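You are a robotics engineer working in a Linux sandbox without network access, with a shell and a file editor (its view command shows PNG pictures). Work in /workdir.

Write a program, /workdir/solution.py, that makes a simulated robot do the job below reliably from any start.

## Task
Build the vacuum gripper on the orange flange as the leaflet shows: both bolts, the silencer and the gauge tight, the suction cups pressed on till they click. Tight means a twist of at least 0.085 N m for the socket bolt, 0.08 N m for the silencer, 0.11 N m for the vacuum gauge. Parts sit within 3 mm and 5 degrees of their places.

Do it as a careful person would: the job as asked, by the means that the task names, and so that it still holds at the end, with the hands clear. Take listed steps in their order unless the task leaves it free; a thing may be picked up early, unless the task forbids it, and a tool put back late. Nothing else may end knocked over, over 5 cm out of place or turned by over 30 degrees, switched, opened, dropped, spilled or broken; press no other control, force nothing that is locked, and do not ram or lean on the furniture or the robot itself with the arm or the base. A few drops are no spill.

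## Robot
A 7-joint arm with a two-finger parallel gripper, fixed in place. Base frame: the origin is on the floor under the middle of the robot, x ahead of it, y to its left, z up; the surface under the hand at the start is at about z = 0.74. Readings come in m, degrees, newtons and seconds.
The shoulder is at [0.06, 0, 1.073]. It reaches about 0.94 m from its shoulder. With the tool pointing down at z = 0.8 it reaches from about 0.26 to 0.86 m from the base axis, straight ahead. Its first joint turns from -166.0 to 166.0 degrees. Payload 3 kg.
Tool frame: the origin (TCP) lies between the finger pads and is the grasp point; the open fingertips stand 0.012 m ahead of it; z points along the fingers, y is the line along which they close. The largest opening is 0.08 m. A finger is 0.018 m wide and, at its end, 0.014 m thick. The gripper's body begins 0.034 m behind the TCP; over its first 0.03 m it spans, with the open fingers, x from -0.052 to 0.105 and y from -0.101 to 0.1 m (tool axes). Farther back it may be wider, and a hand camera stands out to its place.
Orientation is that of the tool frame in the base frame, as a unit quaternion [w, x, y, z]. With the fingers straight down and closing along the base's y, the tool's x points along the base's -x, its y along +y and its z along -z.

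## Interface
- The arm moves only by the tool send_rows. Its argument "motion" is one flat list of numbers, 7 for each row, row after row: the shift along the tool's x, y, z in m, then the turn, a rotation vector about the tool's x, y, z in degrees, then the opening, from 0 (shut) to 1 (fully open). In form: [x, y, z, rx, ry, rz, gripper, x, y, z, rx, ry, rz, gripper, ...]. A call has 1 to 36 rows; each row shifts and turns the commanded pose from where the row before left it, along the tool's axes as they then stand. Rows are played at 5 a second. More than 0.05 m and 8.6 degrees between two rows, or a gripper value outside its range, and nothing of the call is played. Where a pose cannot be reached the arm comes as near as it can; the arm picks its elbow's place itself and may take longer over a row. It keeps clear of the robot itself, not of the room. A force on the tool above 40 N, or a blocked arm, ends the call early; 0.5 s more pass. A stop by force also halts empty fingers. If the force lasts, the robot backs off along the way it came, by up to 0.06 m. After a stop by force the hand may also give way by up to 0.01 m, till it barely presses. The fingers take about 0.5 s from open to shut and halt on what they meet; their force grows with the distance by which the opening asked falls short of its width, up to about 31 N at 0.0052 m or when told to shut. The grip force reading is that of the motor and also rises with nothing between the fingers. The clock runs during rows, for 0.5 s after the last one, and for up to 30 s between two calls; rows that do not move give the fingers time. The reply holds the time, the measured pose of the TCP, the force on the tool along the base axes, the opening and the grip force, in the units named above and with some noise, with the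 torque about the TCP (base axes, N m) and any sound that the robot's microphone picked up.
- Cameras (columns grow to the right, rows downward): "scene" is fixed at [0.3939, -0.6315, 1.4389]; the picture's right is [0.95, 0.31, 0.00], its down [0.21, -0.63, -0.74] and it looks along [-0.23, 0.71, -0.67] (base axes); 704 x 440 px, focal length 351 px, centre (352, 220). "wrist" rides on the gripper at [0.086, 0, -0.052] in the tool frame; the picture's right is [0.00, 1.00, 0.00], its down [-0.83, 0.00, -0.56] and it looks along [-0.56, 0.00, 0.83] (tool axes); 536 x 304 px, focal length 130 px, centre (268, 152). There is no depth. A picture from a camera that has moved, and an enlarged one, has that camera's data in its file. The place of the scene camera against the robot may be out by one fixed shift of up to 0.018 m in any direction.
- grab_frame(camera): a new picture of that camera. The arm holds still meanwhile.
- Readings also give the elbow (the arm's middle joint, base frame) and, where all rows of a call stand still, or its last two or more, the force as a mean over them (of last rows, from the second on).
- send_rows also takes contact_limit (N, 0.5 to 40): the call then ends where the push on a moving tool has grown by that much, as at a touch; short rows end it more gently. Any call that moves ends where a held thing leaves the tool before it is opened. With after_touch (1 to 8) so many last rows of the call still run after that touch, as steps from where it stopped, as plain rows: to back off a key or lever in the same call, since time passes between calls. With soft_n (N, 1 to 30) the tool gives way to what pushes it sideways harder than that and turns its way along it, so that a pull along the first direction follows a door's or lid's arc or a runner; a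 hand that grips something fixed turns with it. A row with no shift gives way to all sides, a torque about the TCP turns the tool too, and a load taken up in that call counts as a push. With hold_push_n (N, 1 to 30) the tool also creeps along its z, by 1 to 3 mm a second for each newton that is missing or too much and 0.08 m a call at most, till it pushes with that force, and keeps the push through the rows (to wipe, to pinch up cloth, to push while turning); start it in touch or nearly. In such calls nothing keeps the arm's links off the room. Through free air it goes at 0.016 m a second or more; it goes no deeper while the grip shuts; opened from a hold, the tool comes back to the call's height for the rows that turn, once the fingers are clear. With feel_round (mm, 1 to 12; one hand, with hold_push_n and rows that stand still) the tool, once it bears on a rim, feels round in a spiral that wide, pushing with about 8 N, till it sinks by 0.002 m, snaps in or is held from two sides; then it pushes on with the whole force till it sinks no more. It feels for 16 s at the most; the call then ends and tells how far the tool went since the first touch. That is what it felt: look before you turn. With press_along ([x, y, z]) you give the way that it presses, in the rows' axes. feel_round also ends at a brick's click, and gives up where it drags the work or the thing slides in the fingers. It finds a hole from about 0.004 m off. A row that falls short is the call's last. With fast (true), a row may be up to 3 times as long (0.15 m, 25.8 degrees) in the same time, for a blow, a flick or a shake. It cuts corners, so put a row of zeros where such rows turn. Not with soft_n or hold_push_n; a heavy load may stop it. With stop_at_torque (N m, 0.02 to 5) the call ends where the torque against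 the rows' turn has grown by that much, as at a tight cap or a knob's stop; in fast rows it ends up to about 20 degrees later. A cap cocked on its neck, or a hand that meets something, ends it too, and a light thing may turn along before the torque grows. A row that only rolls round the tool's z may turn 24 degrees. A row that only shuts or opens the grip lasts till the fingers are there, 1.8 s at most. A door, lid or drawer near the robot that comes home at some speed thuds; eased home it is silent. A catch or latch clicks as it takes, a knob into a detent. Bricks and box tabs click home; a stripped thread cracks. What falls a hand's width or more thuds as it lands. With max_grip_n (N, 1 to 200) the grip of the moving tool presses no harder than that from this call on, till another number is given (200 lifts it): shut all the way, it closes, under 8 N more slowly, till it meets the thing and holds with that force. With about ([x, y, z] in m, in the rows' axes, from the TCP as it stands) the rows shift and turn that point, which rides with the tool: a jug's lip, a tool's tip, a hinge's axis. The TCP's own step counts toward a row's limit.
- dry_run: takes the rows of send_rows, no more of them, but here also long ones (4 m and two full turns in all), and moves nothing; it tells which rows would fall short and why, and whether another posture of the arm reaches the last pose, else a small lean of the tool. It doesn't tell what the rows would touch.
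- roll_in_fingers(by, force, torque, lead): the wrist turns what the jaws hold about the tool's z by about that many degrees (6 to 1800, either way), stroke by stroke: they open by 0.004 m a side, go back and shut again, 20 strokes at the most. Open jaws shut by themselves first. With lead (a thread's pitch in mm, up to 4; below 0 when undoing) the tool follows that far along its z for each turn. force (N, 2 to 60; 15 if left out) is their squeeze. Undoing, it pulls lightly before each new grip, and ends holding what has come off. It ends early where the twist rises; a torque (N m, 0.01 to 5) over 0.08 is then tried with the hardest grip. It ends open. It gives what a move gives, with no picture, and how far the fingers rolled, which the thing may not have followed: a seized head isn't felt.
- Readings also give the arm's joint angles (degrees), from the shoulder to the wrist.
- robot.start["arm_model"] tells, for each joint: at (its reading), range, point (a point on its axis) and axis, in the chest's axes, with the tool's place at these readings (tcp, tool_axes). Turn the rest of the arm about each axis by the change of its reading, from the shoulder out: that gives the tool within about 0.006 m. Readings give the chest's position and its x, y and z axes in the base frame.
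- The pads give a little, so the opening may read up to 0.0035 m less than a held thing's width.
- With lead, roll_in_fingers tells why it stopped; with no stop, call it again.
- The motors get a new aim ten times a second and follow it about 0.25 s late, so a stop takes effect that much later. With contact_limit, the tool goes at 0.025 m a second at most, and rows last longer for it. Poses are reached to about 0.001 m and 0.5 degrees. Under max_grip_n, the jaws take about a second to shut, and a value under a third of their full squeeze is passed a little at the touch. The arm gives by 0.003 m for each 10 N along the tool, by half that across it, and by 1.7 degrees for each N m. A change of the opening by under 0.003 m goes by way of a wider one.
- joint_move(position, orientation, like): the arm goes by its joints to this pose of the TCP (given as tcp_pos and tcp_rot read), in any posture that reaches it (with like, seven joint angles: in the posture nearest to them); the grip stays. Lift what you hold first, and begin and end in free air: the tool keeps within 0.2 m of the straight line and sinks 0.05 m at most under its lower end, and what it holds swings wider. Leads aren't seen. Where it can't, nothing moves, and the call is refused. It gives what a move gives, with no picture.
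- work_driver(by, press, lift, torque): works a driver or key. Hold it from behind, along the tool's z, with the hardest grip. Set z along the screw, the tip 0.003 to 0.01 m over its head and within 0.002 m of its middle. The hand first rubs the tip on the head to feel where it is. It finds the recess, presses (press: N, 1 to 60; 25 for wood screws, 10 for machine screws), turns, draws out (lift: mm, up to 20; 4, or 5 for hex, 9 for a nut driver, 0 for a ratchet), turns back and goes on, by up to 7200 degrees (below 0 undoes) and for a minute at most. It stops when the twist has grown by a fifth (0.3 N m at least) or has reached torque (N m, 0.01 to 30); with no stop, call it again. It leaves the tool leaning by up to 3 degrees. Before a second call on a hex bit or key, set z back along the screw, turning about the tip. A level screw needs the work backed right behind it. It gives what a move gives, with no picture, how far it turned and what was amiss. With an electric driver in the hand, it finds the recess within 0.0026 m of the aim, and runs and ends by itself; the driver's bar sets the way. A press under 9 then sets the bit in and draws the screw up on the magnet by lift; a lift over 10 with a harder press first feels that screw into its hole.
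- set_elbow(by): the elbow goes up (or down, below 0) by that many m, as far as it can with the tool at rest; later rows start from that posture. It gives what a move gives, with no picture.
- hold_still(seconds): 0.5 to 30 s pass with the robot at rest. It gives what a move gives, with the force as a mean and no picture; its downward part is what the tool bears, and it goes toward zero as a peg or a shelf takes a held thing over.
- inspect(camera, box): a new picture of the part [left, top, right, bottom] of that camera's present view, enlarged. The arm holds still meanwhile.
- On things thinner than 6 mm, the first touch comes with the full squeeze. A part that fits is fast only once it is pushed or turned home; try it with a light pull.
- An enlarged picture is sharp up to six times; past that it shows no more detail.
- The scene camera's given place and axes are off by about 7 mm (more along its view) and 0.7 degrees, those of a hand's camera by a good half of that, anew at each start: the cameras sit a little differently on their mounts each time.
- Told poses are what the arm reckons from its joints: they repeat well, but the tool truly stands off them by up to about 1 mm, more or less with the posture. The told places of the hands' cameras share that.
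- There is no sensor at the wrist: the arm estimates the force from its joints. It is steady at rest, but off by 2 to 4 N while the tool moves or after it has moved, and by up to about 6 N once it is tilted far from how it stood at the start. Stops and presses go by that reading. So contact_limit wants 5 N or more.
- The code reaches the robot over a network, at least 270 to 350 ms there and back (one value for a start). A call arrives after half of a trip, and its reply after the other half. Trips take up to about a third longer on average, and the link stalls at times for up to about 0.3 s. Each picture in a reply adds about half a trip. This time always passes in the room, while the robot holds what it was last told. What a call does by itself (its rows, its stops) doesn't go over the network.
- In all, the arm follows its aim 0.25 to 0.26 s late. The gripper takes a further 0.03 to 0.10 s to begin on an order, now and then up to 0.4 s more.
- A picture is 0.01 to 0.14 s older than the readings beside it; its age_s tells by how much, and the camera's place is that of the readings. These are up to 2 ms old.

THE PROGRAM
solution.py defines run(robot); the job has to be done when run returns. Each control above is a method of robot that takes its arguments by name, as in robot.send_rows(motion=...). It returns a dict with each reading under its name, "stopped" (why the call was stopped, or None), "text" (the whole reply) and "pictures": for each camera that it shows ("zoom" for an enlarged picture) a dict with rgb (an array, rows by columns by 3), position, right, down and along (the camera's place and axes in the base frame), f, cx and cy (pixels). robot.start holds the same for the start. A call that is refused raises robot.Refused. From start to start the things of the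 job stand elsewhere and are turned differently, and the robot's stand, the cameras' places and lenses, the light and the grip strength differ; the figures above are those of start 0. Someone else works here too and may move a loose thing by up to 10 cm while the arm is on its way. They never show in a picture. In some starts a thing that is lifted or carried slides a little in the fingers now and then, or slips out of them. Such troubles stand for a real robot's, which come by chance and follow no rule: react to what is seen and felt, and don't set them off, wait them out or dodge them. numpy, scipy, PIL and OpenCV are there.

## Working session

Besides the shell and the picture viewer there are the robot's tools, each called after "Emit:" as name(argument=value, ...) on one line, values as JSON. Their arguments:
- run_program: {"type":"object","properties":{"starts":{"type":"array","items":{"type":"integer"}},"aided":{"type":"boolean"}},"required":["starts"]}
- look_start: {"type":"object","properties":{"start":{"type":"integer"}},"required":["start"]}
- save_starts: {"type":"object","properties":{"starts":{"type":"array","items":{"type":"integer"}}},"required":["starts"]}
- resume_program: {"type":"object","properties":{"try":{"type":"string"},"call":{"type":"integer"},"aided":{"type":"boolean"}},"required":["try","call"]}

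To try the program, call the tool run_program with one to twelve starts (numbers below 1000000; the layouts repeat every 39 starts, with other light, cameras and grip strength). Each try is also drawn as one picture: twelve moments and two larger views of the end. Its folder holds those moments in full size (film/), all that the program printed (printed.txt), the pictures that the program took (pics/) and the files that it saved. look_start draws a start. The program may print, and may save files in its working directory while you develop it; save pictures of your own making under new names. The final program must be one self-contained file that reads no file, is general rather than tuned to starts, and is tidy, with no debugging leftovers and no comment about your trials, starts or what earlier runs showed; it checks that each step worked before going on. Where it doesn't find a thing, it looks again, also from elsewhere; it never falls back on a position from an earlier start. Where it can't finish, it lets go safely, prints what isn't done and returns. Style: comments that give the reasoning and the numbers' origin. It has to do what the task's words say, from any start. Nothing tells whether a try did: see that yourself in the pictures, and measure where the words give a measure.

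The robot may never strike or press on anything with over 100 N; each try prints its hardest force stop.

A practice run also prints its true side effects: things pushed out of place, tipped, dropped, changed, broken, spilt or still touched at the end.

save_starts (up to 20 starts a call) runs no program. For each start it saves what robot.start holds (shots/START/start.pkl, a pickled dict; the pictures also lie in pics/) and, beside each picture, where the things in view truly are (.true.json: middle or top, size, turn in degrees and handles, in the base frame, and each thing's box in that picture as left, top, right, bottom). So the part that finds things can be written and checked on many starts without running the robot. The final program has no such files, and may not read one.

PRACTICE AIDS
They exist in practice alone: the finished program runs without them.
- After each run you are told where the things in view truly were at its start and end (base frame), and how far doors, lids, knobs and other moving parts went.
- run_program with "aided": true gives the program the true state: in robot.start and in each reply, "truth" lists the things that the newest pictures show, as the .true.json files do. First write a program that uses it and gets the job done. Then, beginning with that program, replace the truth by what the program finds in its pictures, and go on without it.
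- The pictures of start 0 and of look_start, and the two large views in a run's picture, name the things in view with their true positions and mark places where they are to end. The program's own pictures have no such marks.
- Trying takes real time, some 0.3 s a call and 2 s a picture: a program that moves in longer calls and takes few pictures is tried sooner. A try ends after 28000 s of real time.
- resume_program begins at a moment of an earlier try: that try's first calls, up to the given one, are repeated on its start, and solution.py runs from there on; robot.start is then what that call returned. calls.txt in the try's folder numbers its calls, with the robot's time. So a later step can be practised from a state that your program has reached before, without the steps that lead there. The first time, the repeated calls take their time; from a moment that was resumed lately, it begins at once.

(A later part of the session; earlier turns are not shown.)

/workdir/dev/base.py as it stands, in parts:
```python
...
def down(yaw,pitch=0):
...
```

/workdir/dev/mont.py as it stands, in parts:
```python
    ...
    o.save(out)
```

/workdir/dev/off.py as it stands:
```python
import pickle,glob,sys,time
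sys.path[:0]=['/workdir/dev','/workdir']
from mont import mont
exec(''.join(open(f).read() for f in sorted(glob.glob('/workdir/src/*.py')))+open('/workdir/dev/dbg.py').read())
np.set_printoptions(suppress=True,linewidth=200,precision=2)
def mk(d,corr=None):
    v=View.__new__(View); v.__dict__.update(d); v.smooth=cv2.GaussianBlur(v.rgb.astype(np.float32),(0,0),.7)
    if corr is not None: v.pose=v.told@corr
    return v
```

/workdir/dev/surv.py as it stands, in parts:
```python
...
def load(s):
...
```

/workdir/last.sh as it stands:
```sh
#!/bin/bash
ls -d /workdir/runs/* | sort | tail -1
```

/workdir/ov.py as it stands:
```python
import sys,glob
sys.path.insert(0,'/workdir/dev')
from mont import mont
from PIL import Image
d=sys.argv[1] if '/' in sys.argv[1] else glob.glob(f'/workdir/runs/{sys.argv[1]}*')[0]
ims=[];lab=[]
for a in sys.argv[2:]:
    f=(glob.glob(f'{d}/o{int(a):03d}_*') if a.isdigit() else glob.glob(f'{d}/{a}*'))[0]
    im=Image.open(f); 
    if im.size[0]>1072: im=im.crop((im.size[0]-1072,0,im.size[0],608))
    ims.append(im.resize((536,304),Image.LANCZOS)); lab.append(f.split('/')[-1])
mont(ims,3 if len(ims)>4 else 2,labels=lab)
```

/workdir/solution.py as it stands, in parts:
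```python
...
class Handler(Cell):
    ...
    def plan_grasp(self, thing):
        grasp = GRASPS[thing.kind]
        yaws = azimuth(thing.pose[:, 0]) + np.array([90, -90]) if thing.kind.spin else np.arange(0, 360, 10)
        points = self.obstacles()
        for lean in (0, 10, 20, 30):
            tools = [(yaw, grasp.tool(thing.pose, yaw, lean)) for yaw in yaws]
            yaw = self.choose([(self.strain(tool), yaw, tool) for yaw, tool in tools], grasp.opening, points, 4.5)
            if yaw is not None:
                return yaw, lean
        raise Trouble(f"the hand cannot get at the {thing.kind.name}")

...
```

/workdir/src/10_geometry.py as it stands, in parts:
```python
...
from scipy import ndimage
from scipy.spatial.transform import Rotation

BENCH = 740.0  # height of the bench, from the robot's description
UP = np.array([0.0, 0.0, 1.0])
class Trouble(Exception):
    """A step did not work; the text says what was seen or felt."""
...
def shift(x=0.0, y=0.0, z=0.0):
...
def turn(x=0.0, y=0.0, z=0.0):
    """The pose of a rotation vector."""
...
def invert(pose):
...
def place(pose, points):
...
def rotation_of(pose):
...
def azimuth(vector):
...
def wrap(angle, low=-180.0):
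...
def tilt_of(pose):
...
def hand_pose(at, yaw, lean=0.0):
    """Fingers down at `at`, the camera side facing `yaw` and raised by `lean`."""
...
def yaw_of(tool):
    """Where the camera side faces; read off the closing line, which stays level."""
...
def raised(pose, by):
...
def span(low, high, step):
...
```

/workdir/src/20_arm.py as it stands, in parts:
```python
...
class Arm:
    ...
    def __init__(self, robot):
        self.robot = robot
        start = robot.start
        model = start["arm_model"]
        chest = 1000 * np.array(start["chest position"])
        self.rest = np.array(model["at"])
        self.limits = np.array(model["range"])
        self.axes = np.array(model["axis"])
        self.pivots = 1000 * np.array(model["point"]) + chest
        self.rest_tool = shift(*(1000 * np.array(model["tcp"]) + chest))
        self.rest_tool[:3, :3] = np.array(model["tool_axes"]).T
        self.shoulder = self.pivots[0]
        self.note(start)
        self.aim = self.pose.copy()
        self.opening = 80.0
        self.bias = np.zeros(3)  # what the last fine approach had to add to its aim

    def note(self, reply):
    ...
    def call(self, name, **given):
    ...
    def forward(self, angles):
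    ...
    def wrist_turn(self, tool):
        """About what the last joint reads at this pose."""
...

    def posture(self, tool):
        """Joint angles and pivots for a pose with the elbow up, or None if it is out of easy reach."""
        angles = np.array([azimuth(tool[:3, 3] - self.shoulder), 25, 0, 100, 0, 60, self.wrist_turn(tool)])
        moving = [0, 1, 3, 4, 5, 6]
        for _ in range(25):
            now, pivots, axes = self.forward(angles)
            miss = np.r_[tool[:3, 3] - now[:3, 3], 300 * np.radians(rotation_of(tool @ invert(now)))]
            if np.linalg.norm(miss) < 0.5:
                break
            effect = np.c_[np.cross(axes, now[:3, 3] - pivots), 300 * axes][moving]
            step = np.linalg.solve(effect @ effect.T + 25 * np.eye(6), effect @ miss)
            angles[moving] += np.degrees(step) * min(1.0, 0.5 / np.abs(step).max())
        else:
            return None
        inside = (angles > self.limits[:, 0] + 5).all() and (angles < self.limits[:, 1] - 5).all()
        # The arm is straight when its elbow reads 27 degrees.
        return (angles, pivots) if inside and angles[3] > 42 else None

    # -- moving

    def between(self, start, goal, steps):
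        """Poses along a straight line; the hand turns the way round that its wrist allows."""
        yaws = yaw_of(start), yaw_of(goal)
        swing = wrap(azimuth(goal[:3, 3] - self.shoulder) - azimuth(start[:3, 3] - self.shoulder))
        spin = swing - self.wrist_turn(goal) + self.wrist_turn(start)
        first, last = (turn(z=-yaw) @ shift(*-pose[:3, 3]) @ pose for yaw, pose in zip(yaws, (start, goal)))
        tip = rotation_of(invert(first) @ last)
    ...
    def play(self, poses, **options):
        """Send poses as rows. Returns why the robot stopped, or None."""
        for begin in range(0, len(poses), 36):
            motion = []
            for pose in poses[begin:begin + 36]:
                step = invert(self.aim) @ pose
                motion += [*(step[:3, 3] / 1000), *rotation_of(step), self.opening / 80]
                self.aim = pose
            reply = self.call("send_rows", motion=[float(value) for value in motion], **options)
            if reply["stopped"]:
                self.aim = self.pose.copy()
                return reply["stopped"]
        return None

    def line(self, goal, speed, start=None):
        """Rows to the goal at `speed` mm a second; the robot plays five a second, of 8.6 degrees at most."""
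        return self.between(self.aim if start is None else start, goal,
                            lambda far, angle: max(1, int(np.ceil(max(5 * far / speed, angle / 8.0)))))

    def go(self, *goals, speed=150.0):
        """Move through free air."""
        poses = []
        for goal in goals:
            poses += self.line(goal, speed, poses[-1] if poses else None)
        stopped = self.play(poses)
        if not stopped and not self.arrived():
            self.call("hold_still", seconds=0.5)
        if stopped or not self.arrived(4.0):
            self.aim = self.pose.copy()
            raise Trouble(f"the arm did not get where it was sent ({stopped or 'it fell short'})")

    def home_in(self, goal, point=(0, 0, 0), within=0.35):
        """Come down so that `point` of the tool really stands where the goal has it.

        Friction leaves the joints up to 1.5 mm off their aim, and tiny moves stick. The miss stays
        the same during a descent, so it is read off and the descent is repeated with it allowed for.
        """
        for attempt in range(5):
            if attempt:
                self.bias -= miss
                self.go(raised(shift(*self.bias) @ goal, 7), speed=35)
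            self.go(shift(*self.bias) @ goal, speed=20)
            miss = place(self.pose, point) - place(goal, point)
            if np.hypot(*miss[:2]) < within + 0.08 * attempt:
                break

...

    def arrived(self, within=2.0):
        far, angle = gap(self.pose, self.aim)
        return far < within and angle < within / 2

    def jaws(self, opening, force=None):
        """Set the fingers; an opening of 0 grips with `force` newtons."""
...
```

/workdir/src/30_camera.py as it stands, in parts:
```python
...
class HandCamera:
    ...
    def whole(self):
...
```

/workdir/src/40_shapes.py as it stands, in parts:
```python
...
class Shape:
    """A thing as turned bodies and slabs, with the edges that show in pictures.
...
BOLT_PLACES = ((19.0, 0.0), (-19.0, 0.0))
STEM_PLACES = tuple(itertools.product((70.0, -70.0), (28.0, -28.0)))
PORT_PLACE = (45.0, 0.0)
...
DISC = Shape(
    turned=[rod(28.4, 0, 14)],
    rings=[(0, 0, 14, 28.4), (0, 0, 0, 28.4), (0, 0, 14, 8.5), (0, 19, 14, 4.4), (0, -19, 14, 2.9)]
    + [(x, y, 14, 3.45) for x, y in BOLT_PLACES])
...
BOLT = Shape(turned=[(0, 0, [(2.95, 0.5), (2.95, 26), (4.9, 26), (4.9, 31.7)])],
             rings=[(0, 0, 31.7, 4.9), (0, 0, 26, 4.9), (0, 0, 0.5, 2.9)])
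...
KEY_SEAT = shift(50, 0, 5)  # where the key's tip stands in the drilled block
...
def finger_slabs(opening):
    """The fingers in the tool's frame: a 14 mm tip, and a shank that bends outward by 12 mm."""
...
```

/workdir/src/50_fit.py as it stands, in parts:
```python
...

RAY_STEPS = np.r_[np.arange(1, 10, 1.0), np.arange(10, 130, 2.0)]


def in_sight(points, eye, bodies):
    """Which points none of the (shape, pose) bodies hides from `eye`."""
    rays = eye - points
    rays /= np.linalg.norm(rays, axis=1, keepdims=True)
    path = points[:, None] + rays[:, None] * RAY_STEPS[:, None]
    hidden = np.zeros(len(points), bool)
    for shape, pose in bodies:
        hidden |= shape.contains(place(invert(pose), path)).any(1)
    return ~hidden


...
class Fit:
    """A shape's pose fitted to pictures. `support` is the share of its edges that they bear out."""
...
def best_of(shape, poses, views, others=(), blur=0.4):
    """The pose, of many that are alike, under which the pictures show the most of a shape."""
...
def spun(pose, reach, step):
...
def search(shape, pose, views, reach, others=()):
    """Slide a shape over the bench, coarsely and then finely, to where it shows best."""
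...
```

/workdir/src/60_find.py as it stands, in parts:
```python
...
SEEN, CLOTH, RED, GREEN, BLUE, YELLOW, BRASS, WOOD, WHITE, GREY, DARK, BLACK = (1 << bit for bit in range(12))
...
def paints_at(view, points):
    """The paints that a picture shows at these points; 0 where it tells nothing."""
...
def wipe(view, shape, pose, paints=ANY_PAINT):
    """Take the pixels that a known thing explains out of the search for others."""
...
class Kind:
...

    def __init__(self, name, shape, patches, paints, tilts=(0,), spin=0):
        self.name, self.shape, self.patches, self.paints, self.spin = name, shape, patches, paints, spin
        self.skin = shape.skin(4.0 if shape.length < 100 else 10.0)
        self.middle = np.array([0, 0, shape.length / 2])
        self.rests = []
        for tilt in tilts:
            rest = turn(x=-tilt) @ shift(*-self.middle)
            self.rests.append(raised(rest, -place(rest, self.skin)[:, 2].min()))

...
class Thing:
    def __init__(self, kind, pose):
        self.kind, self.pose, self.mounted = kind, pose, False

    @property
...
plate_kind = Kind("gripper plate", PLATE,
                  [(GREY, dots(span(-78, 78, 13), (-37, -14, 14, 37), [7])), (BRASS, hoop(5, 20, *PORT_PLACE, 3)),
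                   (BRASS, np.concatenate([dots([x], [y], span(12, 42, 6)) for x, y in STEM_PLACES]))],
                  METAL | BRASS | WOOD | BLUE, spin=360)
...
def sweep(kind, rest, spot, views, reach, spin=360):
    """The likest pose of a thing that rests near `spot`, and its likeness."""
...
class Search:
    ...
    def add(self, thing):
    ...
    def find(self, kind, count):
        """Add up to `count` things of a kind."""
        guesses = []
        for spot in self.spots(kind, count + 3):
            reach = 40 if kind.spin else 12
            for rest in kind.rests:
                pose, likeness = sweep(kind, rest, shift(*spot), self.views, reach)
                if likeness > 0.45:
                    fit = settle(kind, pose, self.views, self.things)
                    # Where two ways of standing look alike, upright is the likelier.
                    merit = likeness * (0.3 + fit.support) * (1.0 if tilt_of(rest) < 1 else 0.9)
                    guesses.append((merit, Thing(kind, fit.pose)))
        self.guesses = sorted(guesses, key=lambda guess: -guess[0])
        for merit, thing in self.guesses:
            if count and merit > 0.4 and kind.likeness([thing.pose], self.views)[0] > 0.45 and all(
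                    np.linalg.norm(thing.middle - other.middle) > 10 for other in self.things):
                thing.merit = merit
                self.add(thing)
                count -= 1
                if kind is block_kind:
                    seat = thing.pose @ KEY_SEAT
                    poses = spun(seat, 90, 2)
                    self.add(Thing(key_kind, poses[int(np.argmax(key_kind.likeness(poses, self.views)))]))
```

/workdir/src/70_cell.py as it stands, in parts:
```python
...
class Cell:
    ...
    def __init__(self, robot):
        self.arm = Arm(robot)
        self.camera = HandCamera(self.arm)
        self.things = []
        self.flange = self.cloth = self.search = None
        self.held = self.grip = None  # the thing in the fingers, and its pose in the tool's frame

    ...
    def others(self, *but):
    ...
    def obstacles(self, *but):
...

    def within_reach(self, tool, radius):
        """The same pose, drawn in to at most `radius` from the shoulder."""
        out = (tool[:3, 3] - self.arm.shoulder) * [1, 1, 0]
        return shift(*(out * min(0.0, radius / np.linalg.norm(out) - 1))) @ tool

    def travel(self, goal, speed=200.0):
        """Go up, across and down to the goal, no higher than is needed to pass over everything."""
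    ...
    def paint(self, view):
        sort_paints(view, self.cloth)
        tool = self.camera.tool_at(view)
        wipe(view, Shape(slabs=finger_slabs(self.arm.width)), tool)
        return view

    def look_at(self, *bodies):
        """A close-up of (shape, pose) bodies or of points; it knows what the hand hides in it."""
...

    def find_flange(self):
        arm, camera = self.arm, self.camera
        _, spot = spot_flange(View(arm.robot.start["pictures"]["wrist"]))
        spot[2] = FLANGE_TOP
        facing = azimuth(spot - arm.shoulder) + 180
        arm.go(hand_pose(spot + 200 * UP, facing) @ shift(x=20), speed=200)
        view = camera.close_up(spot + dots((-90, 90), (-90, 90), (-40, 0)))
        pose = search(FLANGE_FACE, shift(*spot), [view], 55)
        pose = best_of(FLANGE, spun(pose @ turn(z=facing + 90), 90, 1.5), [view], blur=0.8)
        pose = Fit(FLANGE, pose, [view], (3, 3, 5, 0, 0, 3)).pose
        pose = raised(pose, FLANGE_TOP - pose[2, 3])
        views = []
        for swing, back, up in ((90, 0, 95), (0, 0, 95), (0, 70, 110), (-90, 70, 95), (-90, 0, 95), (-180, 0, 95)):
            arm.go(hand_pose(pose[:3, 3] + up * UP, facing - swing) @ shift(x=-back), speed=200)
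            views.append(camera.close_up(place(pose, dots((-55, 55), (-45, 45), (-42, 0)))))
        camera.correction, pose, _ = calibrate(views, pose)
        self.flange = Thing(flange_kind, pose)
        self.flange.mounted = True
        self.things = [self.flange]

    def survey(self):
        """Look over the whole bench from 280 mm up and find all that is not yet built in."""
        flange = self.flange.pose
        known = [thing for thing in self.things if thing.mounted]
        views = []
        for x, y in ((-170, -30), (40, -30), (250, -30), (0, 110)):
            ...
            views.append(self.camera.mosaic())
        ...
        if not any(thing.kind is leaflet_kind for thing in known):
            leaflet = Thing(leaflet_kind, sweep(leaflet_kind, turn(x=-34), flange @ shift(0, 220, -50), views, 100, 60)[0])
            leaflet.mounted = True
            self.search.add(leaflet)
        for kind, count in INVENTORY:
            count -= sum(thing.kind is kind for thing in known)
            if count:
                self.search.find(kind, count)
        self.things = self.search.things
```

```bash
cd /workdir && cat $(./last.sh)/log.txt | sed 's/moment.*width/width/;s/: the force on the tool changed by.*//' | cut -c1-300; tail -1 $(./last.sh)/calls.txt;  python3 ov.py $(./last.sh) 1 2 3 7 11 12
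```

```text
 o1 first_look CUP 0.87 [-0.13  0.01  0.25  0.    0.    0.  ]
  home_in [-0.21 -0.1  -0.14] bias [-0.99 -0.1  -0.  ] 2.0s
 o2 pick CUP 0.84 [-0.14 -0.    0.3   0.    0.    0.  ]
 o3 check_grip CUP 0.63 [ 0.02 -0.07  0.24  0.13 -0.59  0.  ]
grip 28.6 [-7.7  -0.12 21.45]
 o4 check_grip CUP 0.68 [ 0.09  0.05  0.1  -0.2  -0.74  0.  ]
 o5 bring PLATE 0.68 [ 0.21 -0.05 -0.14  0.    0.   -0.04]
 o6 check_grip CUP 0.66 [ 0.05  0.   -0.03 -0.11  0.06  0.  ]
 o7 bring PLATE 0.66 [-0.15 -0.08 -0.02  0.    0.    0.01]
  home_in [ 0.31 -0.11  0.65] bias [ 0.05  0.01 -0.  ] 2.5s
  t=827.3 send_rows {'contact_limit': 8} STOP:stopped in row 8
     tcp_pos: [0.508, 0.4302, 0.8721]; wrist_force: [-0.9, -1.0, 1.8]; width: 0.0286; grasp_force: 31.3
left 13.945499654717082
 o8 check_grip CUP 0.64 [ 0.1   0.01 -0.06 -0.08  0.13  0.  ]
cup [69.65 28.05 45.64]
  t=830.6 send_rows {'contact_limit': 14} STOP:stopped in row 10
     tcp_pos: [0.5082, 0.4295, 0.8669]; wrist_force: [1.1, -0.8, 1.3]; width: 0.0286; grasp_force: 30.9; heard: snap
left 8.745499654717037
 o9 check_grip CUP 0.72 [ 0.14  0.04 -0.16 -0.12 -0.71  0.  ]
cup [70.12 27.53 40.64]
  t=833.8 send_rows {'contact_limit': 20} STOP:stopped in row 8
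     tcp_pos: [0.5082, 0.4296, 0.867]; wrist_force: [0.9, -0.1, 2.2]; width: 0.0286; grasp_force: 31.6
left 8.84549965471706
 o10 check_grip CUP 0.73 [ 0.14  0.02 -0.07 -0.23  0.04  0.  ]
cup [70.16 27.68 40.85]
  t=836.6 send_rows {'contact_limit': 28} 
     tcp_pos: [0.5083, 0.4296, 0.8669]; wrist_force: [-3.0, -6.2, 19.3]; width: 0.0286; grasp_force: 31.6
left 8.745499654717037
 o11 check_grip CUP 0.77 [ 0.12  0.04 -0.09 -0.21  0.18  0.  ]
cup [70.42 27.72 40.88]
 o12 snap CUP 0.86 [ 0.18 -0.23  0.27  0.    0.    0.  ]
suction cup [70.28 27.98 41.15]
 o13 first_look CUP 0.00 [0. 0. 0. 0. 0. 0.]
301 846.3 s inspect
```

View /tmp/a.png

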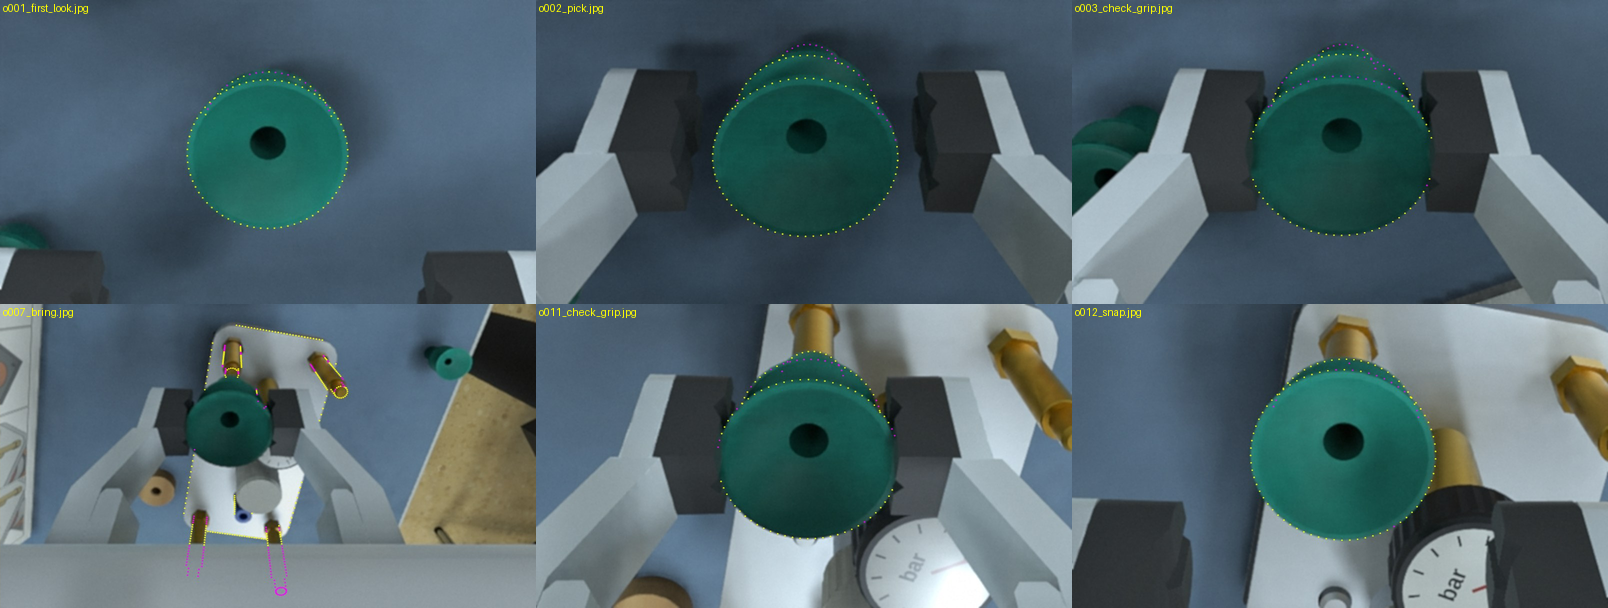

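```bash
cd /workdir
python3 - <<'E'
s=open('src/50_fit.py').read()
s=s.replace('''RAY_STEPS = np.r_[np.arange(1, 10, 1.0), np.arange(10, 130, 2.0)]
''','''RAY_STEPS = np.r_[np.arange(1, 10, 1.0), np.arange(10, 110, 2.0)]
HAND_STEPS = np.arange(60, 125, 4.0)  # the hand stands this far from its camera
''')
s=s.replace('''    rays /= np.linalg.norm(rays, axis=1, keepdims=True)
    path = points[:, None] + rays[:, None] * RAY_STEPS[:, None]
''','''    lengths = np.linalg.norm(rays, axis=1, keepdims=True)
    steps = np.c_[np.minimum(RAY_STEPS, lengths), np.maximum(lengths - HAND_STEPS, 1)]
    path = points[:, None] + (rays / lengths)[:, None] * steps[..., None]
''')
open('src/50_fit.py','w').write(s)

s=open('src/20_arm.py').read()
a=s.index('    def posture('); b=s.index('    # -- moving')
s=s[:a]+'''    def posture(self, tool):
        """Joint angles and pivots for a pose with the elbow up, or None if it is out of easy reach."""
        angles = np.array([azimuth(tool[:3, 3] - self.shoulder), 25, 0, 100, 0, 60, self.wrist_turn(tool)])
        # The third joint swings the elbow aside, which it does only as far as it must.
        damping = np.diag([25.0, 25, 4000, 25, 200, 25, 25])
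        for _ in range(30):
            now, pivots, axes = self.forward(angles)
            miss = np.r_[tool[:3, 3] - now[:3, 3], 300 * np.radians(rotation_of(tool @ invert(now)))]
            if np.linalg.norm(miss) < 0.5:
                break
            effect = np.c_[np.cross(axes, now[:3, 3] - pivots), 300 * axes]
            step = np.linalg.solve(effect @ effect.T + damping, effect @ miss)
            angles += np.degrees(step) * min(1.0, 0.5 / np.abs(step).max())
        else:
            return None
        inside = (angles > self.limits[:, 0] + 5).all() and (angles < self.limits[:, 1] - 5).all()
        # The arm is straight when its elbow reads 27 degrees; a forearm rolled far may flip the wrist.
        return (angles, pivots) if inside and angles[3] > 38 and abs(angles[4]) < 55 else None

'''+s[b:]
s=s.replace('''            reply = self.call("send_rows", motion=[float(value) for value in motion], **options)
            if reply["stopped"]:
                self.aim = self.pose.copy()
                return reply["stopped"]
        return None
''','''            reply = self.call("send_rows", motion=[float(value) for value in motion], **options)
            if reply["stopped"]:
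                self.aim = self.pose.copy()
                return reply["stopped"]
        return None

    def leave_to(self, name, **given):
        """Call a control that moves the hand by itself, and take over where it ends."""
        reply = self.call(name, **given)
        self.aim = self.pose.copy()
        return reply
''')
open('src/20_arm.py','w').write(s)

s=open('src/70_cell.py').read()
s=s.replace('''    def within_reach(''','''    def reachable(self, tool, points):
        """Whether the arm gets there with its wrist, some 65 mm in radius, clear of everything."""
        posture = self.arm.posture(tool)
        if posture is None:
            return False
        wrist = posture[1][5]
        return wrist[2] > BENCH + 100 and np.linalg.norm(points - wrist, axis=1).min() > 90

    def within_reach(''')
a=s.index('    def find_flange(')
s=s[:a]+'''    def all_in_place(self):
        """Whether the loose things near the hand are still there: none shows bare bench instead."""
        view = self.paint(self.camera.whole())
        for thing in self.others():
            if not thing.mounted and np.linalg.norm((thing.middle - self.arm.pose[:3, 3])[:2]) < 200:
                seen = paints_at(view, place(thing.pose, thing.kind.patches[0][1]))
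                if (seen & CLOTH > 0).mean() > 0.85:
                    return False
        return True

'''+s[a:]
s=s.replace('''        wipe(view, Shape(slabs=finger_slabs(self.arm.width)), tool)
''','''        wipe(view, Shape(slabs=finger_slabs(self.arm.width)), tool)
        if self.held:
            wipe(view, self.held.kind.shape, tool @ self.grip)
''')
s=s.replace('''            count -= sum(thing.kind is kind for thing in known)
''','''            count -= sum(thing.kind is kind for thing in known + [self.held] if thing)
''')
s=s.replace('''        self.things = self.search.things
''','''        self.things = self.search.things + [self.held] * bool(self.held)
''')
open('src/70_cell.py','w').write(s)

s=open('src/60_find.py').read()
s=s.replace('''    def __init__(self, name, shape, patches, paints, tilts=(0,), spin=0):
        self.name, self.shape, self.patches, self.paints, self.spin = name, shape, patches, paints, spin
''','''    def __init__(self, name, shape, patches, paints, tilts=(0,), spin=0):
        self.name, self.shape, self.patches, self.paints = name, shape, patches, paints
        self.tilts, self.spin = tilts, spin
''')
s=s.replace('''        self.kind, self.pose, self.mounted = kind, pose, False
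''','''        self.kind, self.pose, self.mounted = kind, pose, mounted
''').replace("def __init__(self, kind, pose):","def __init__(self, kind, pose, mounted=False):")
s=s.replace("if count and merit > 0.4 and","if count and merit > 0.55 and")
open('src/60_find.py','w').write(s)
E
cat > src/80_hand.py <<'E'
# ---------------------------------------------------------------- picking up and putting down

class Grasp:
    """Where the fingers take a kind.

    level: the height on its axis where they touch it, and width: how wide it is there.
    depth, aside: where that point lies on the pads, which reach 12 mm ahead of the TCP and 9 to each side.
    """

    def __init__(self, level, width, depth, aside=0.0, play=10.0):
        self.level, self.width, self.depth, self.aside, self.opening = level, width, depth, aside, width + play

    def at_the_tips(self, depth, aside):
        return Grasp(self.level, self.width, depth, aside, self.opening - self.width)

    def tool(self, pose, yaw, lean):
        return hand_pose(place(pose, (0, 0, self.level)), yaw, lean) @ shift(self.aside, 0, -self.depth)


GRASPS = {
    disc_kind: Grasp(9, 57, 6, play=13),
    plate_kind: Grasp(20, 20, 6),  # by the boss, with the tips above the dowels; the plate itself is too wide
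    bolt_kind: Grasp(29, 10, 5, aside=3.5),  # by the head, off the pads' middle so that they pass the boss
    key_kind: Grasp(87, 18, 0, play=18),
    cartridge_kind: Grasp(30, 12, 6),
    silencer_kind: Grasp(21, 26, 6),
    gauge_kind: Grasp(21, 29, 7),
    cup_kind: Grasp(25, 30, -2),
}
NECK_GRASP = Grasp(5, 13.4, 5)  # for a cup that stands on its rim


def upright_lean(grip):
    """How the hand leans when the part that it holds so stands upright."""
    return np.degrees(np.arctan2(grip[0, 2], -grip[2, 2]))


def backed(tool, by):
    return tool @ shift(z=-by)


class Handler(Cell):
    """Takes things, watches them in the fingers and puts them down."""

    def near(self, thing):
        return [other.body for other in self.others(thing)
                if other.kind is not leaflet_kind and np.linalg.norm(other.middle - thing.middle) < 200]

    def strain(self, tool):
        """A small cost that keeps the wrist mid-range, and a leaning hand in the arm's plane."""
        sideways = np.sin(np.radians(yaw_of(tool) - azimuth(tool[:3, 3] - self.arm.shoulder)))
        return abs(self.arm.wrist_turn(tool) + 45) / 200 + abs(sideways * tool[2, 0]) * 2

    # -- taking

    def plan_grasp(self, thing, things=None, leans=None):
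        """(grasp, yaw, lean) with room for the hand and a view of the thing, or None.

        A thing that is not upright is taken as nearly along its own axis as the bench allows.
        """
        kind, pose, tilt = thing.kind, thing.pose, tilt_of(thing.pose)
        things = [other for other in (self.others() if things is None else things)
                  if other is not thing and (other.kind is leaflet_kind or np.linalg.norm(other.middle - thing.middle) < 400)]
        points = np.concatenate([thing.skin] + [other.skin for other in things])
        screens = [other.body for other in things if other.kind is not leaflet_kind]
        grasp = NECK_GRASP if kind is cup_kind and tilt > 135 else GRASPS[kind]
        inward = azimuth(self.arm.shoulder - pose[:3, 3])
        yaws = azimuth(pose[:, 0]) + np.array([90, -90]) if kind is key_kind else inward + np.arange(0, 360, 10)
        if 20 < tilt < 160:
            yaws = azimuth(pose[:, 2]) + np.array([180, 0])
        if leans is None:
            leans = (0, 10, -10, 20, -20, 30, -30, 40) if tilt < 20 else (56, 50, 45, 0, 15, -15)
        for least in (2.5, 1.0):
            for lean in leans:
                plans = [(grasp, yaw, lean) for yaw in yaws if lean < 45 or abs(wrap(yaw - inward)) < 41]
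                if lean or tilt > 20:
                    plans += [(grasp.at_the_tips(depth, aside * np.sign(lean)), yaw, lean)
                              for _, yaw, _ in plans for depth, aside in ((7, 3), (9, 5.5))]
                rated = []
                for plan in plans:
                    tool = plan[0].tool(pose, *plan[1:])
                    room = self.room(tool, grasp.opening, points)
                    if room > least and self.room(tool, grasp.width + 2, thing.skin) > 0.5:
                        rated.append((self.strain(tool) + plan[0].depth / 4 - min(room, 4.5), len(rated), tool, plan))
                for _, _, tool, plan in sorted(rated)[:24]:
                    hover = backed(tool, 60)
                    eye = (hover @ self.camera.MOUNT)[:3, 3]
                    if (all(self.room(raised(hover, by), grasp.opening, points) > 3 for by in (20, 45))
                            and self.reachable(tool, points) and self.reachable(raised(hover, 30), points)
                            and in_sight(thing.skin[::5], eye, screens).mean() > 0.6):
                        return plan
        return None

    def freedom(self, thing):
        """How a resting thing may differ from its guess: a shift, and turns about the bench's axes."""
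        lying = 20 < tilt_of(thing.pose) < 160
        turns = thing.kind.spin or thing.kind is disc_kind or lying
        return 2, 2, 1, 4 * lying, 4 * lying, 3 * bool(turns)

    def fit_resting(self, thing, pose, views):
        level = invert(pose) @ shift(*place(pose, thing.kind.middle))
        return Fit(thing.kind.shape, pose, views, self.freedom(thing), self.near(thing), about=level)

    def first_look(self, thing):
        kind = thing.kind
        view = self.look_at(thing.body)
        poses = [thing.pose, search(kind.shape, thing.pose, [view], 5, self.near(thing))]
        if kind is disc_kind:
            # Its four holes differ only in size, so each of four ways round is tried.
            pose = best_of(DISC, spun(poses[1], 45, 1.5), [view])
            poses = [pose @ turn(z=angle) for angle in (0, 90, 180, 270)]
        fit = max((self.fit_resting(thing, pose, [view]) for pose in poses), key=lambda fit: fit.support)
        if fit.support < 0.45:
            raise Trouble(f"the {kind.name} is not where it was seen")
        thing.pose = fit.pose
        return view

    def pick(self, thing, plan):
        arm, kind = self.arm, thing.kind
        grasp, yaw, lean = plan
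        if kind is key_kind or 20 < tilt_of(thing.pose) < 160:
            heading = (lambda: azimuth(thing.pose[:, 0])) if kind is key_kind else (lambda: azimuth(thing.pose[:, 2]))
            yaw -= heading()
        else:
            heading = float

        def tool():
            return grasp.tool(thing.pose, yaw + heading(), lean)

        arm.opening = grasp.opening
        self.travel(backed(tool(), 60))
        if not self.all_in_place():
            raise Trouble("something on the bench has been moved")
        views = [self.first_look(thing)]
        arm.go(backed(tool(), 22), speed=80)
        # A second look on the way down gives the height as well.
        views.append(self.look_at(thing.body))
        fit = self.fit_resting(thing, thing.pose, views)
        if fit.support < 0.4:
            raise Trouble(f"the {kind.name} is not where it was seen")
        thing.pose = fit.pose
        arm.home_in(tool(), -tool()[:3, 2], within=0.6)
        views.append(self.look_at(thing.body))
        thing.pose = self.fit_resting(thing, thing.pose, views).pose
        grip = invert(views[-1].tool) @ thing.pose
        grip[1, 3] -= place(grip, (0, 0, grasp.level))[1]  # the fingers centre it
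        arm.jaws(0, 200)
        self.held, self.grip, self.grasp = thing, grip, grasp
        self.withdraw(35)
        self.check_grip()

    def withdraw(self, by):
        """Leave straight up if there is room, else the way the fingers point."""
        arm, points = self.arm, self.obstacles()
        ways = [[raised(arm.aim, part) for part in span(4, by, 10)],
                [backed(raised(arm.aim, 4), part) for part in span(0, by, 10)]]
        rooms = [min(self.room(tool, arm.width, points) for tool in way) for way in ways]
        way = ways[0] if self.held and rooms[0] > min(2.0, rooms[1] - 0.5) else ways[1]
        arm.go(way[0], way[-1], speed=50)

    def check_grip(self):
        """Find the held thing in the fingers again; it may have slid or be gone."""
        arm, kind = self.arm, self.held.kind
        if abs(arm.width - self.grasp.width) > 5:
            raise Trouble(f"the {kind.name} is not in the fingers as it should be")
        view = self.look_at((kind.shape, arm.pose @ self.grip))
        spin = 3 * bool(kind.spin or kind is disc_kind)
        about = invert(self.grip)
        fit = Fit(kind.shape, view.tool @ self.grip, [view], (0.3, 1, 1, 1, 3, spin), about=about)
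        # Between flat pads a thing can shift in their plane and swing about the closing line.
        slid = [view.tool @ shift(x, 0, z) @ turn(y=angle) @ self.grip
                for x in span(-6, 6, 1) for z in span(-8, 8, 1) for angle in span(-16, 16, 2)]
        other = Fit(kind.shape, best_of(kind.shape, slid, [view]), [view], (2, 1, 2, 1, 3, spin), about=about)
        if other.support > fit.support + 0.1:
            fit = other
        if fit.support < 0.35:
            raise Trouble(f"the {kind.name} does not show in the fingers as it should")
        self.grip = invert(view.tool) @ fit.pose

    # -- putting down

    def holding(self, pose, yaw):
        """The tool's pose with the held part at `pose`, turned about its axis to bring the hand to `yaw`."""
        if yaw is not None:
            pose = pose @ turn(z=yaw - yaw_of(pose @ invert(self.grip)))
        return pose @ invert(self.grip)

    def plan_placing(self, pose, yaws):
        """[yaw] at which the hand has the most room to come down to `pose` and open, or []."""
        points, opening = self.obstacles(), self.grasp.opening - 2
        points = points[np.linalg.norm(points - pose[:3, 3], axis=1) < 350]
        rated = []
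        for yaw in yaws:
            tool = self.holding(pose, yaw)
            room = min(self.room(raised(tool, by), opening, points) for by in (0, 12, 30))
            if room > 1.0:
                rated.append((self.strain(tool) - min(room, 6), len(rated), tool, yaw))
        for _, _, tool, yaw in sorted(rated):
            if self.reachable(tool, points) and self.reachable(raised(tool, 80), points):
                return [yaw]
        return []

    def bring(self, base, seat, entry, yaw):
        """Bring the held part to 3 mm over the place where it meets `base`, `entry` above its `seat` there.

        Part and base are measured by the same camera in the same posture, so the errors of both cancel.
        Returns the tool's pose with the part at its seat.
        """
        arm = self.arm

        def tool(height):
            return raised(self.holding(base.pose @ seat, yaw), height)

        self.travel(tool(entry + 55))
        views = []
        for height in (55, 14):
            if views:
                arm.go(tool(entry + height), speed=60)
            self.check_grip()
            views.append(self.look_at(base.body))
            views[-1].screens.append((self.held.kind.shape, views[-1].tool @ self.grip))
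            pose = base.pose if base.mounted else search(base.kind.shape, base.pose, views, 5)
            fit = Fit(base.kind.shape, pose, views, (1, 1, 0.5 * len(views), 0, 0, 0.3 if base.mounted else 2), self.near(base))
            if fit.support < 0.35:
                raise Trouble(f"the {base.kind.name} does not show where it should")
            base.pose = fit.pose
        arm.home_in(tool(entry + 3), UP, self.grip[:3, 3])
        return tool(0)

    def let_go(self):
        arm, thing = self.arm, self.held
        thing.pose = arm.pose @ self.grip
        arm.jaws(self.grasp.opening - 2)
        self.held = None
        return thing

    def free_spots(self, radius):
        """Places on the bare bench for a thing of this radius, the roomiest in easy reach first."""
        spots = self.search.ground[::6, ::6][ndimage.binary_erosion(self.search.area, iterations=15 + int(radius / 3))[::6, ::6]]
        # The plate's place over the flange counts as taken from the start.
        taken = np.r_[self.obstacles(), place(self.flange.pose, plate_kind.skin)][:, :2]
        room = cKDTree(taken).query(spots[:, :2])[0] - radius
        out = np.linalg.norm((spots - self.arm.shoulder)[:, :2], axis=1)
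        merit = np.minimum(room, 110) - np.abs(out - 600) / 4 - np.linalg.norm(spots - self.arm.pose[:3, 3], axis=1) / 20
        usable = (room > 20) & (out > 400) & (out < 720)
        return spots[usable][np.argsort(-merit[usable])]

    def put_down(self):
        """Set the held thing on a free place: upright if the hand can lean so far, else as near to that as it can."""
        arm, thing, points = self.arm, self.held, self.obstacles()
        skin = place(self.grip, thing.kind.skin)
        upright = upright_lean(self.grip)
        # A cup let go at up to 105 degrees is well past tipping over, and comes to lie on its side.
        tilts = [0] + [tilt for tilt in thing.kind.tilts if 20 < tilt < 160] + [92, 100, 105] * (thing.kind is cup_kind) + [180]
        spots = self.free_spots(np.linalg.norm(thing.kind.skin[:, :2], axis=1).max())
        for tilt in tilts:
            lean = upright - np.sign(upright) * tilt
            for spot in spots[:90:3] if -42 < lean < 57 else ():
                inward = azimuth(arm.shoulder - spot)
                # A lying thing's top is to point away from the robot, where the hand can come at it steeply.
                swings = (0, 30, -30, 60, -60, 90, -90) if tilt in (0, 180) else np.array([0, 20, -20]) + 180 * (upright > 0)
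                for swing, drop in itertools.product(swings, (0, 4 * (tilt > 0))):
                    tool = hand_pose((0, 0, 0), inward + swing, lean)
                    foot = place(tool, skin)
                    tool = shift(*(spot - [*foot[:, :2].mean(0), foot[:, 2].min() - drop])) @ tool
                    if (all(self.room(raised(tool, by), self.grasp.opening, points) > 2 for by in (0, 25))
                            and self.reachable(tool, points) and self.reachable(raised(tool, 80), points)):
                        self.travel(raised(tool, 35))
                        arm.go(raised(tool, 8), speed=50)
                        arm.lower(raised(tool, -2.5 * (not drop)), 6, speed=8)
                        self.let_go()
                        self.withdraw(50)
                        if tilt or tilt_of(thing.pose) > 5:
                            self.survey()
                        return
        raise Trouble(f"there is no place to put the {thing.kind.name} down")
E
python3 - <<'E'
import os
os.chdir('/workdir')
s=open('src/20_arm.py').read()
a=s.index('    def home_in('); b=s.index('    def arrived(')
s=s[:a]+'''    def lag(self):
        """How far the hand stands sideways from its aim."""
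        return (self.aim - self.pose)[:3, 3] * [1, 1, 0]

    def home_in(self, goal, back, point=(0, 0, 0), within=0.35):
        """Come in, against the direction `back`, so that `point` of the tool really stands where the goal has it.

        Friction leaves the joints up to 2 mm off their aim, and tiny moves stick. The miss stays
        the same during a descent, so it is read off and the descent is repeated with it allowed for.
        """
        bias = self.lag()
        for attempt in range(5):
            self.go(shift(*bias) @ goal, speed=20)
            miss = place(self.pose, point) - place(goal, point)
            if (np.hypot(*miss[:2]) < within + 0.08 * attempt and abs(miss[2]) < 1.0) or attempt == 4:
                return
            bias -= miss
            self.go(shift(*(bias + 7 * back)) @ goal, speed=35)

    def lower(self, goal, force, speed=12.0):
        """Go straight down to the goal's height, or until something pushes back with `force`."""
        self.play(self.line(raised(self.aim, goal[2, 3] - self.aim[2, 3]), speed), contact_limit=force)

'''+s[b:]
s=s.replace('''        self.bias = np.zeros(3)  # what the last fine approach had to add to its aim
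''','')
s=s.replace("def arrived(self, within=2.0):","def arrived(self, within=2.5):").replace("not self.arrived(4.0)","not self.arrived(5.0)")
open('src/20_arm.py','w').write(s)
s=open('src/10_geometry.py').read()
s=s.replace("from scipy.spatial.transform","from scipy.spatial import cKDTree\nfrom scipy.spatial.transform")
open('src/10_geometry.py','w').write(s)
s=open('src/70_cell.py').read()
s=s.replace("self.held = self.grip = None  # the thing in the fingers, and its pose in the tool's frame","# The thing in the fingers, its pose in the tool's frame, and how it was taken.\n        self.held = self.grip = self.grasp = None")
s=s.replace('''        self.flange = Thing(flange_kind, pose)
        self.flange.mounted = True
''','''        self.flange = Thing(flange_kind, pose, mounted=True)
''')
s=s.replace('''            leaflet = Thing(leaflet_kind, sweep(leaflet_kind, turn(x=-34), flange @ shift(0, 220, -50), views, 100, 60)[0])
            leaflet.mounted = True
            self.search.add(leaflet)
''','''            pose, _ = sweep(leaflet_kind, turn(x=-34), flange @ shift(0, 220, -50), views, 100, 60)
            self.search.add(Thing(leaflet_kind, pose, mounted=True))
''')
open('src/70_cell.py','w').write(s)
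E
cat > src/90_job.py <<'E'
# ---------------------------------------------------------------- the job

# Heights of the parts' undersides over the plate's: where they first meet it, and where they end.
BOLT_ENTRY, BOLT_RESTING, BOLT_SEAT = 7.0, -15.0, -19.0
CARTRIDGE_ENTRY, CARTRIDGE_SEAT = 26.5, 7.0
SILENCER_ENTRY, SILENCER_RESTING, SILENCER_SEAT = 43.0, 23.4, 19.5
GAUGE_ENTRY, GAUGE_RESTING, GAUGE_SEAT = 37.6, 35.5, 32.6
CUP_ENTRY, CUP_SEAT = 46.5, 40.3
SMALL_PARTS = (bolt_kind, cartridge_kind, silencer_kind, gauge_kind, cup_kind)
ALL_ROUND = np.arange(0, 360, 5)


class Job(Handler):

    def __init__(self, robot):
        super().__init__(robot)
        self.plate = self.key_seat = None

    # -- getting hold of a part

    def make_room(self, thing):
        """Move away the small part that is most in the way of this one."""
        neighbours = [other for other in self.others(thing) if other.kind in SMALL_PARTS + (disc_kind,) and not other.mounted]
        neighbours.sort(key=lambda other: np.linalg.norm(other.middle - thing.middle))
        for count in (1, 2, 3):
            for away in itertools.combinations(neighbours[:4], count):
                if self.plan_grasp(thing, self.others(*away)):
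                    for other in away:
                        plan = self.plan_grasp(other)
                        if plan:
                            self.pick(other, plan)
                            return self.put_down()
        raise Trouble(f"the hand cannot get at the {thing.kind.name}")

    def fetch(self, kind, pose, yaws, steepest=32):
        """Take a loose part so that it can be put at `pose`, regrasping as needed. Returns the hand's yaw there."""
        for _ in range(7):
            loose = sorted(self.loose(kind), key=lambda thing: round(tilt_of(thing.pose) / 45))
            if not loose:
                raise Trouble(f"no loose {kind.name} is to be seen")
            thing, plan = next(((thing, plan) for thing in loose if (plan := self.plan_grasp(thing))), (loose[0], None))
            if not plan:
                self.make_room(thing)
                continue
            self.pick(thing, plan)
            if abs(upright_lean(self.grip)) < steepest:
                for yaw in self.plan_placing(pose, yaws):
                    return yaw
            self.put_down()
        raise Trouble(f"no way was found to hold the {kind.name} upright")

    def clear_under_plate(self):
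        """Move the parts that the hand could not well reach once the plate is on."""
        plate = Thing(plate_kind, raised(self.flange.pose, DISC.length))
        for _ in range(10):
            later = [thing for thing in self.others() if thing.kind is not plate_kind] + [plate]
            for thing in self.others():
                if thing.kind in SMALL_PARTS and np.linalg.norm((thing.middle - plate.middle)[:2]) < 170:
                    fixed = [other for other in later if other.kind not in SMALL_PARTS]
                    if not self.plan_grasp(thing, fixed, (0, 10, -10, 20, -20)):
                        plan = self.plan_grasp(thing)
                        if plan:
                            self.pick(thing, plan)
                            self.put_down()
                        else:
                            self.make_room(thing)
                        break
            else:
                return

    # -- putting it in

    def short_of(self, tool):
        return self.arm.pose[2, 3] - tool[2, 3]

    def feel_in(self, tool, force):
        """Search in a small spiral for the hole that the part has missed."""
        arm = self.arm
        arm.leave_to("send_rows", motion=[0.0] * 7 * 5, hold_push_n=force, feel_round=3,
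                     press_along=[float(value) for value in -arm.aim[2, :3]])

    def insert(self, base, seat, entry, yaw, force=12):
        """Put the held part on its seat in `base`; the depth reached tells whether it went in."""
        for attempt in range(3):
            tool = self.bring(base, seat, entry, yaw)
            self.arm.lower(raised(tool, -2.5), force)
            if self.short_of(tool) > 1.5 and attempt:
                self.feel_in(tool, force)
            if self.short_of(tool) < 1.5:
                return tool
            self.arm.go(raised(self.arm.aim, 20), speed=30)
        raise Trouble(f"the {self.held.kind.name} does not go in")

    def leave(self, pose):
        """Let go of the part, which is now built in, and draw back."""
        thing = self.let_go() if self.held else None
        thing.pose, thing.mounted = pose, True
        self.withdraw(55)
        return thing

    def height_over(self, base, thing):
        """How high a built-in part stands over `base`, and how well it shows, in a picture of both."""
        view = self.look_at(base.body)
        pose = Fit(base.kind.shape, base.pose, [view], (1, 1, 1, 0, 0, 0.3), self.near(base)).pose
        guess = pose @ invert(base.pose) @ thing.pose
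        view = self.look_at(thing.body)
        near = self.near(thing)
        guess = best_of(thing.kind.shape, [raised(guess, by) for by in span(-6, 6, 0.4)], [view], near)
        fit = Fit(thing.kind.shape, guess, [view], (0.2, 0.2, 2, 0, 0, 0), near)
        return (invert(pose) @ fit.pose)[2, 3], fit.support

    def confirm(self, base, thing):
        height, support = self.height_over(base, thing)
        if support < 0.3 or abs(height - (invert(base.pose) @ thing.pose)[2, 3]) > 2.0:
            thing.mounted = False
            raise Trouble(f"the {thing.kind.name} does not show at its seat")

    def mount(self, kind, base, seat, entry, yaws=ALL_ROUND, force=12):
        yaw = self.fetch(kind, base.pose @ seat, yaws)
        self.insert(base, seat, entry - seat[2, 3], yaw, force)
        thing = self.leave(base.pose @ seat)
        self.confirm(base, thing)
        return thing

    # -- the leaflet's steps

    def fit_disc(self):
        self.mount(disc_kind, self.flange, np.eye(4), 24, [None])

    def fit_plate(self):
        self.clear_under_plate()
        self.plate = self.mount(plate_kind, self.flange, shift(z=DISC.length), 24, [None], 14)

    def set_bolt(self, x, y):
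        self.mount(bolt_kind, self.plate, shift(x, y, BOLT_RESTING), BOLT_ENTRY, force=8)

    def take_key(self):
        if not self.held:
            keys = self.loose(key_kind)
            plan = keys and self.plan_grasp(keys[0], leans=[0])
            if not plan:
                raise Trouble("the hand cannot get at the hex key")
            self.pick(keys[0], plan)
            spin = azimuth((invert(self.loose(block_kind)[0].pose) @ keys[0].pose)[:, 0])
            self.key_seat = KEY_SEAT @ turn(z=spin)

    def tighten_bolt(self, x, y):
        arm, plate = self.arm, self.plate
        self.take_key()
        head = BOLT_RESTING + BOLT.length
        for yaw in self.plan_placing(plate.pose @ shift(x, y, head + 5), ALL_ROUND):
            self.bring(plate, shift(x, y, head), 3, yaw)
        for _ in range(9):
            reply = arm.leave_to("work_driver", by=3600, press=10, lift=5, torque=0.25)
            tip = (invert(plate.pose) @ arm.pose @ self.grip)[2, 3]
            # At the end the tip stands some 4 mm deep in a head that bears on the plate.
            if reply["stopped"] and "twist" in reply["stopped"] and tip < BOLT_SEAT + BOLT.length - 2.5:
                arm.go(raised(arm.aim, 30), speed=25)
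                return
            arm.go(raised(arm.aim, 8), speed=20)
            self.check_grip()
            above = self.holding(plate.pose @ shift(x, y, head + 4), yaw_of(arm.pose))
            arm.go(raised(above, 7), speed=30)
            arm.home_in(above, UP, self.grip[:3, 3], within=0.7)
        raise Trouble("the bolt does not come tight")

    def return_key(self):
        self.insert(self.loose(block_kind)[0], self.key_seat, 17, None, force=7)
        self.let_go()
        self.withdraw(50)

    def fit_cartridge(self):
        self.mount(cartridge_kind, self.plate, shift(z=CARTRIDGE_SEAT), CARTRIDGE_ENTRY, force=14)

    def screw_on(self, kind, x, y, entry, resting, seat, lead, torque):
        arm, plate, grasp = self.arm, self.plate, GRASPS[kind]
        thing = next((thing for thing in self.things if thing.kind is kind and thing.mounted), None)
        if not thing:
            thing = self.mount(kind, plate, shift(x, y, resting), entry, force=8)
        # It is taken anew, square and centred, since the wrist turns it about the tool's axis.
        points = self.obstacles()
        tools = [grasp.tool(plate.pose @ shift(x, y, (resting + seat) / 2 + 1), yaw, 0) for yaw in ALL_ROUND]
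        tool = min(tools, key=lambda tool: self.strain(tool) - min(self.room(tool, grasp.opening, points), 4))
        arm.opening = grasp.opening
        self.travel(raised(tool, 25))
        arm.home_in(tool, UP)
        for _ in range(4):
            reply = arm.leave_to("roll_in_fingers", by=1440, force=15, torque=torque, lead=lead)
            arm.opening = arm.width
            if reply["stopped"]:
                break
        self.withdraw(55)
        thing.pose = plate.pose @ shift(x, y, seat)
        height, _ = self.height_over(plate, thing)
        if not reply["stopped"] or height > seat + 1.3:
            raise Trouble(f"the {kind.name} does not come tight")

    def press_cup(self, x, y):
        self.mount(cup_kind, self.plate, shift(x, y, CUP_SEAT), CUP_ENTRY, force=18)

    # -- the whole

    def steps(self):
        yield "finding the flange", self.find_flange, ()
        yield "looking over the bench", self.survey, ()
        yield "the adapter disc", self.fit_disc, ()
        yield "the gripper plate", self.fit_plate, ()
        for number, spot in enumerate(BOLT_PLACES, 1):
            yield f"putting in bolt {number}", self.set_bolt, spot
        for number, spot in enumerate(BOLT_PLACES, 1):
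            yield f"tightening bolt {number}", self.tighten_bolt, spot
        yield "putting the key back", self.return_key, ()
        yield "the ejector cartridge", self.fit_cartridge, ()
        yield "the silencer", self.screw_on, (silencer_kind, 0, 0, SILENCER_ENTRY, SILENCER_RESTING, SILENCER_SEAT, 1.4, 0.18)
        yield "the vacuum gauge", self.screw_on, (gauge_kind, *PORT_PLACE, GAUGE_ENTRY, GAUGE_RESTING, GAUGE_SEAT, 1.0, 0.22)
        for number, spot in enumerate(STEM_PLACES, 1):
            yield f"suction cup {number}", self.press_cup, spot

    def recover(self):
        """After trouble: get clear, empty the fingers and look over the bench again."""
        arm = self.arm
        arm.leave_to("hold_still", seconds=1.0)
        if self.held and arm.width < 3:
            self.things.remove(self.held)
            self.held = None
        arm.go(raised(arm.aim, 40), speed=40)
        if self.held and self.held.kind is not key_kind:
            self.put_down()
        if not self.held:
            arm.jaws(60)
        if self.flange:
            self.survey()

    def attempt(self, name, step, given):
        for count in range(5):
            try:
                if count:
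                    self.recover()
                step(*given)
                return True
            except (Trouble, self.arm.robot.Refused) as trouble:
                print(f"{name}: {trouble}")
        return False

    def work(self):
        steps = list(self.steps())
        while steps and self.attempt(*steps[0]):
            steps.pop(0)
        self.arm.go(raised(self.arm.aim, 60))
        print("Not done: " + ", ".join(name for name, _, _ in steps) if steps else "The gripper is built.")


def run(robot):
    Job(robot).work()
E
cat > dev/t2.py <<'E'
exec(open('/workdir/dev/off.py').read())
import tl,json
K={k.name:k for k in list(globals().values()) if isinstance(k,Kind)}
def world(s):
    class R: start=pickle.load(open(f'/workdir/shots/{s}/start.pkl','rb'))
    j=Job(R); T={}
    for cam in('scene','wrist'):
        for t in json.load(open(f'/workdir/shots/{s}/pics/000_{cam}.true.json'))['things']: T[(t['name'],tuple(t['centre']))]=t
    for t in T.values():
        if t['name'] not in K or t['name']=='leaflet': continue
        k=K[t['name']]; c=1000*np.array(t['centre'])
        j.things.append(Thing(k,shift(c[0],c[1],1000*t['foot_top_z'][0])@turn(z=t['yaw'])@k.rests[1 if t['tilt']>90 else 0]))
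    return j
if __name__=='__main__':
  for lean in (0,10,20,30,35,40,45):
    j=world(0); print(lean,max(r for r in range(700,950,2) if j.arm.posture(hand_pose((60+r,0,766),0,lean))),end='; ')
  print()
  for s in range(39):
    j=world(s); out=[]
    for t in j.things:
        if t.kind in GRASPS:
            p=j.plan_grasp(t)
            if not p or p[2]: out.append(f"{t.kind.name.split()[-1][:5]}{'^' if tilt_of(t.pose)>90 else ''}@{np.linalg.norm((t.middle-j.arm.shoulder)[:2]):.0f}:{p and p[2]}")
    print(s,*out,end=' | ')
E
time python3 dev/t2.py
```

```text
0 796; 10 828; 20 854; 30 874; 35 882; 40 886; 45 888; 
0 silen@656:20 | 1 silen@814:10 | 2 | 3 | 4 cup@821:10 | 5 | 6 cup@800:10 | 7 plate@834:20 silen@804:10 | 8 | 9 plate@884:None bolt@805:10 | 10 | 11 cup@799:10 | 12 | 13 gauge@798:-10 cup@811:10 | 14 cup@834:20 | 15 plate@860:30 | 16 bolt@610:10 | 17 | 18 plate@806:10 silen@868:30 | 19 | 20 | 21 | 22 plate@852:20 cartr@813:-10 cup@833:20 | 23 | 24 | 25 silen@817:-10 | 26 cartr@743:10 silen@801:10 | 27 plate@803:10 bolt@837:20 key@820:-10 | 28 bolt@837:20 gauge@809:-10 cup@813:10 | 29 | 30 cup@708:10 cup@828:20 | 31 cup@858:30 | 32 | 33 gauge@798:-10 | 34 cartr@454:10 silen@287:10 | 35 cup@854:30 cup@829:20 | 36 | 37 plate@824:-10 silen@834:20 gauge@829:-10 | 38 cup@273:20 | 
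real	1m7.082s
user	1m4.366s
sys	0m2.021s
```

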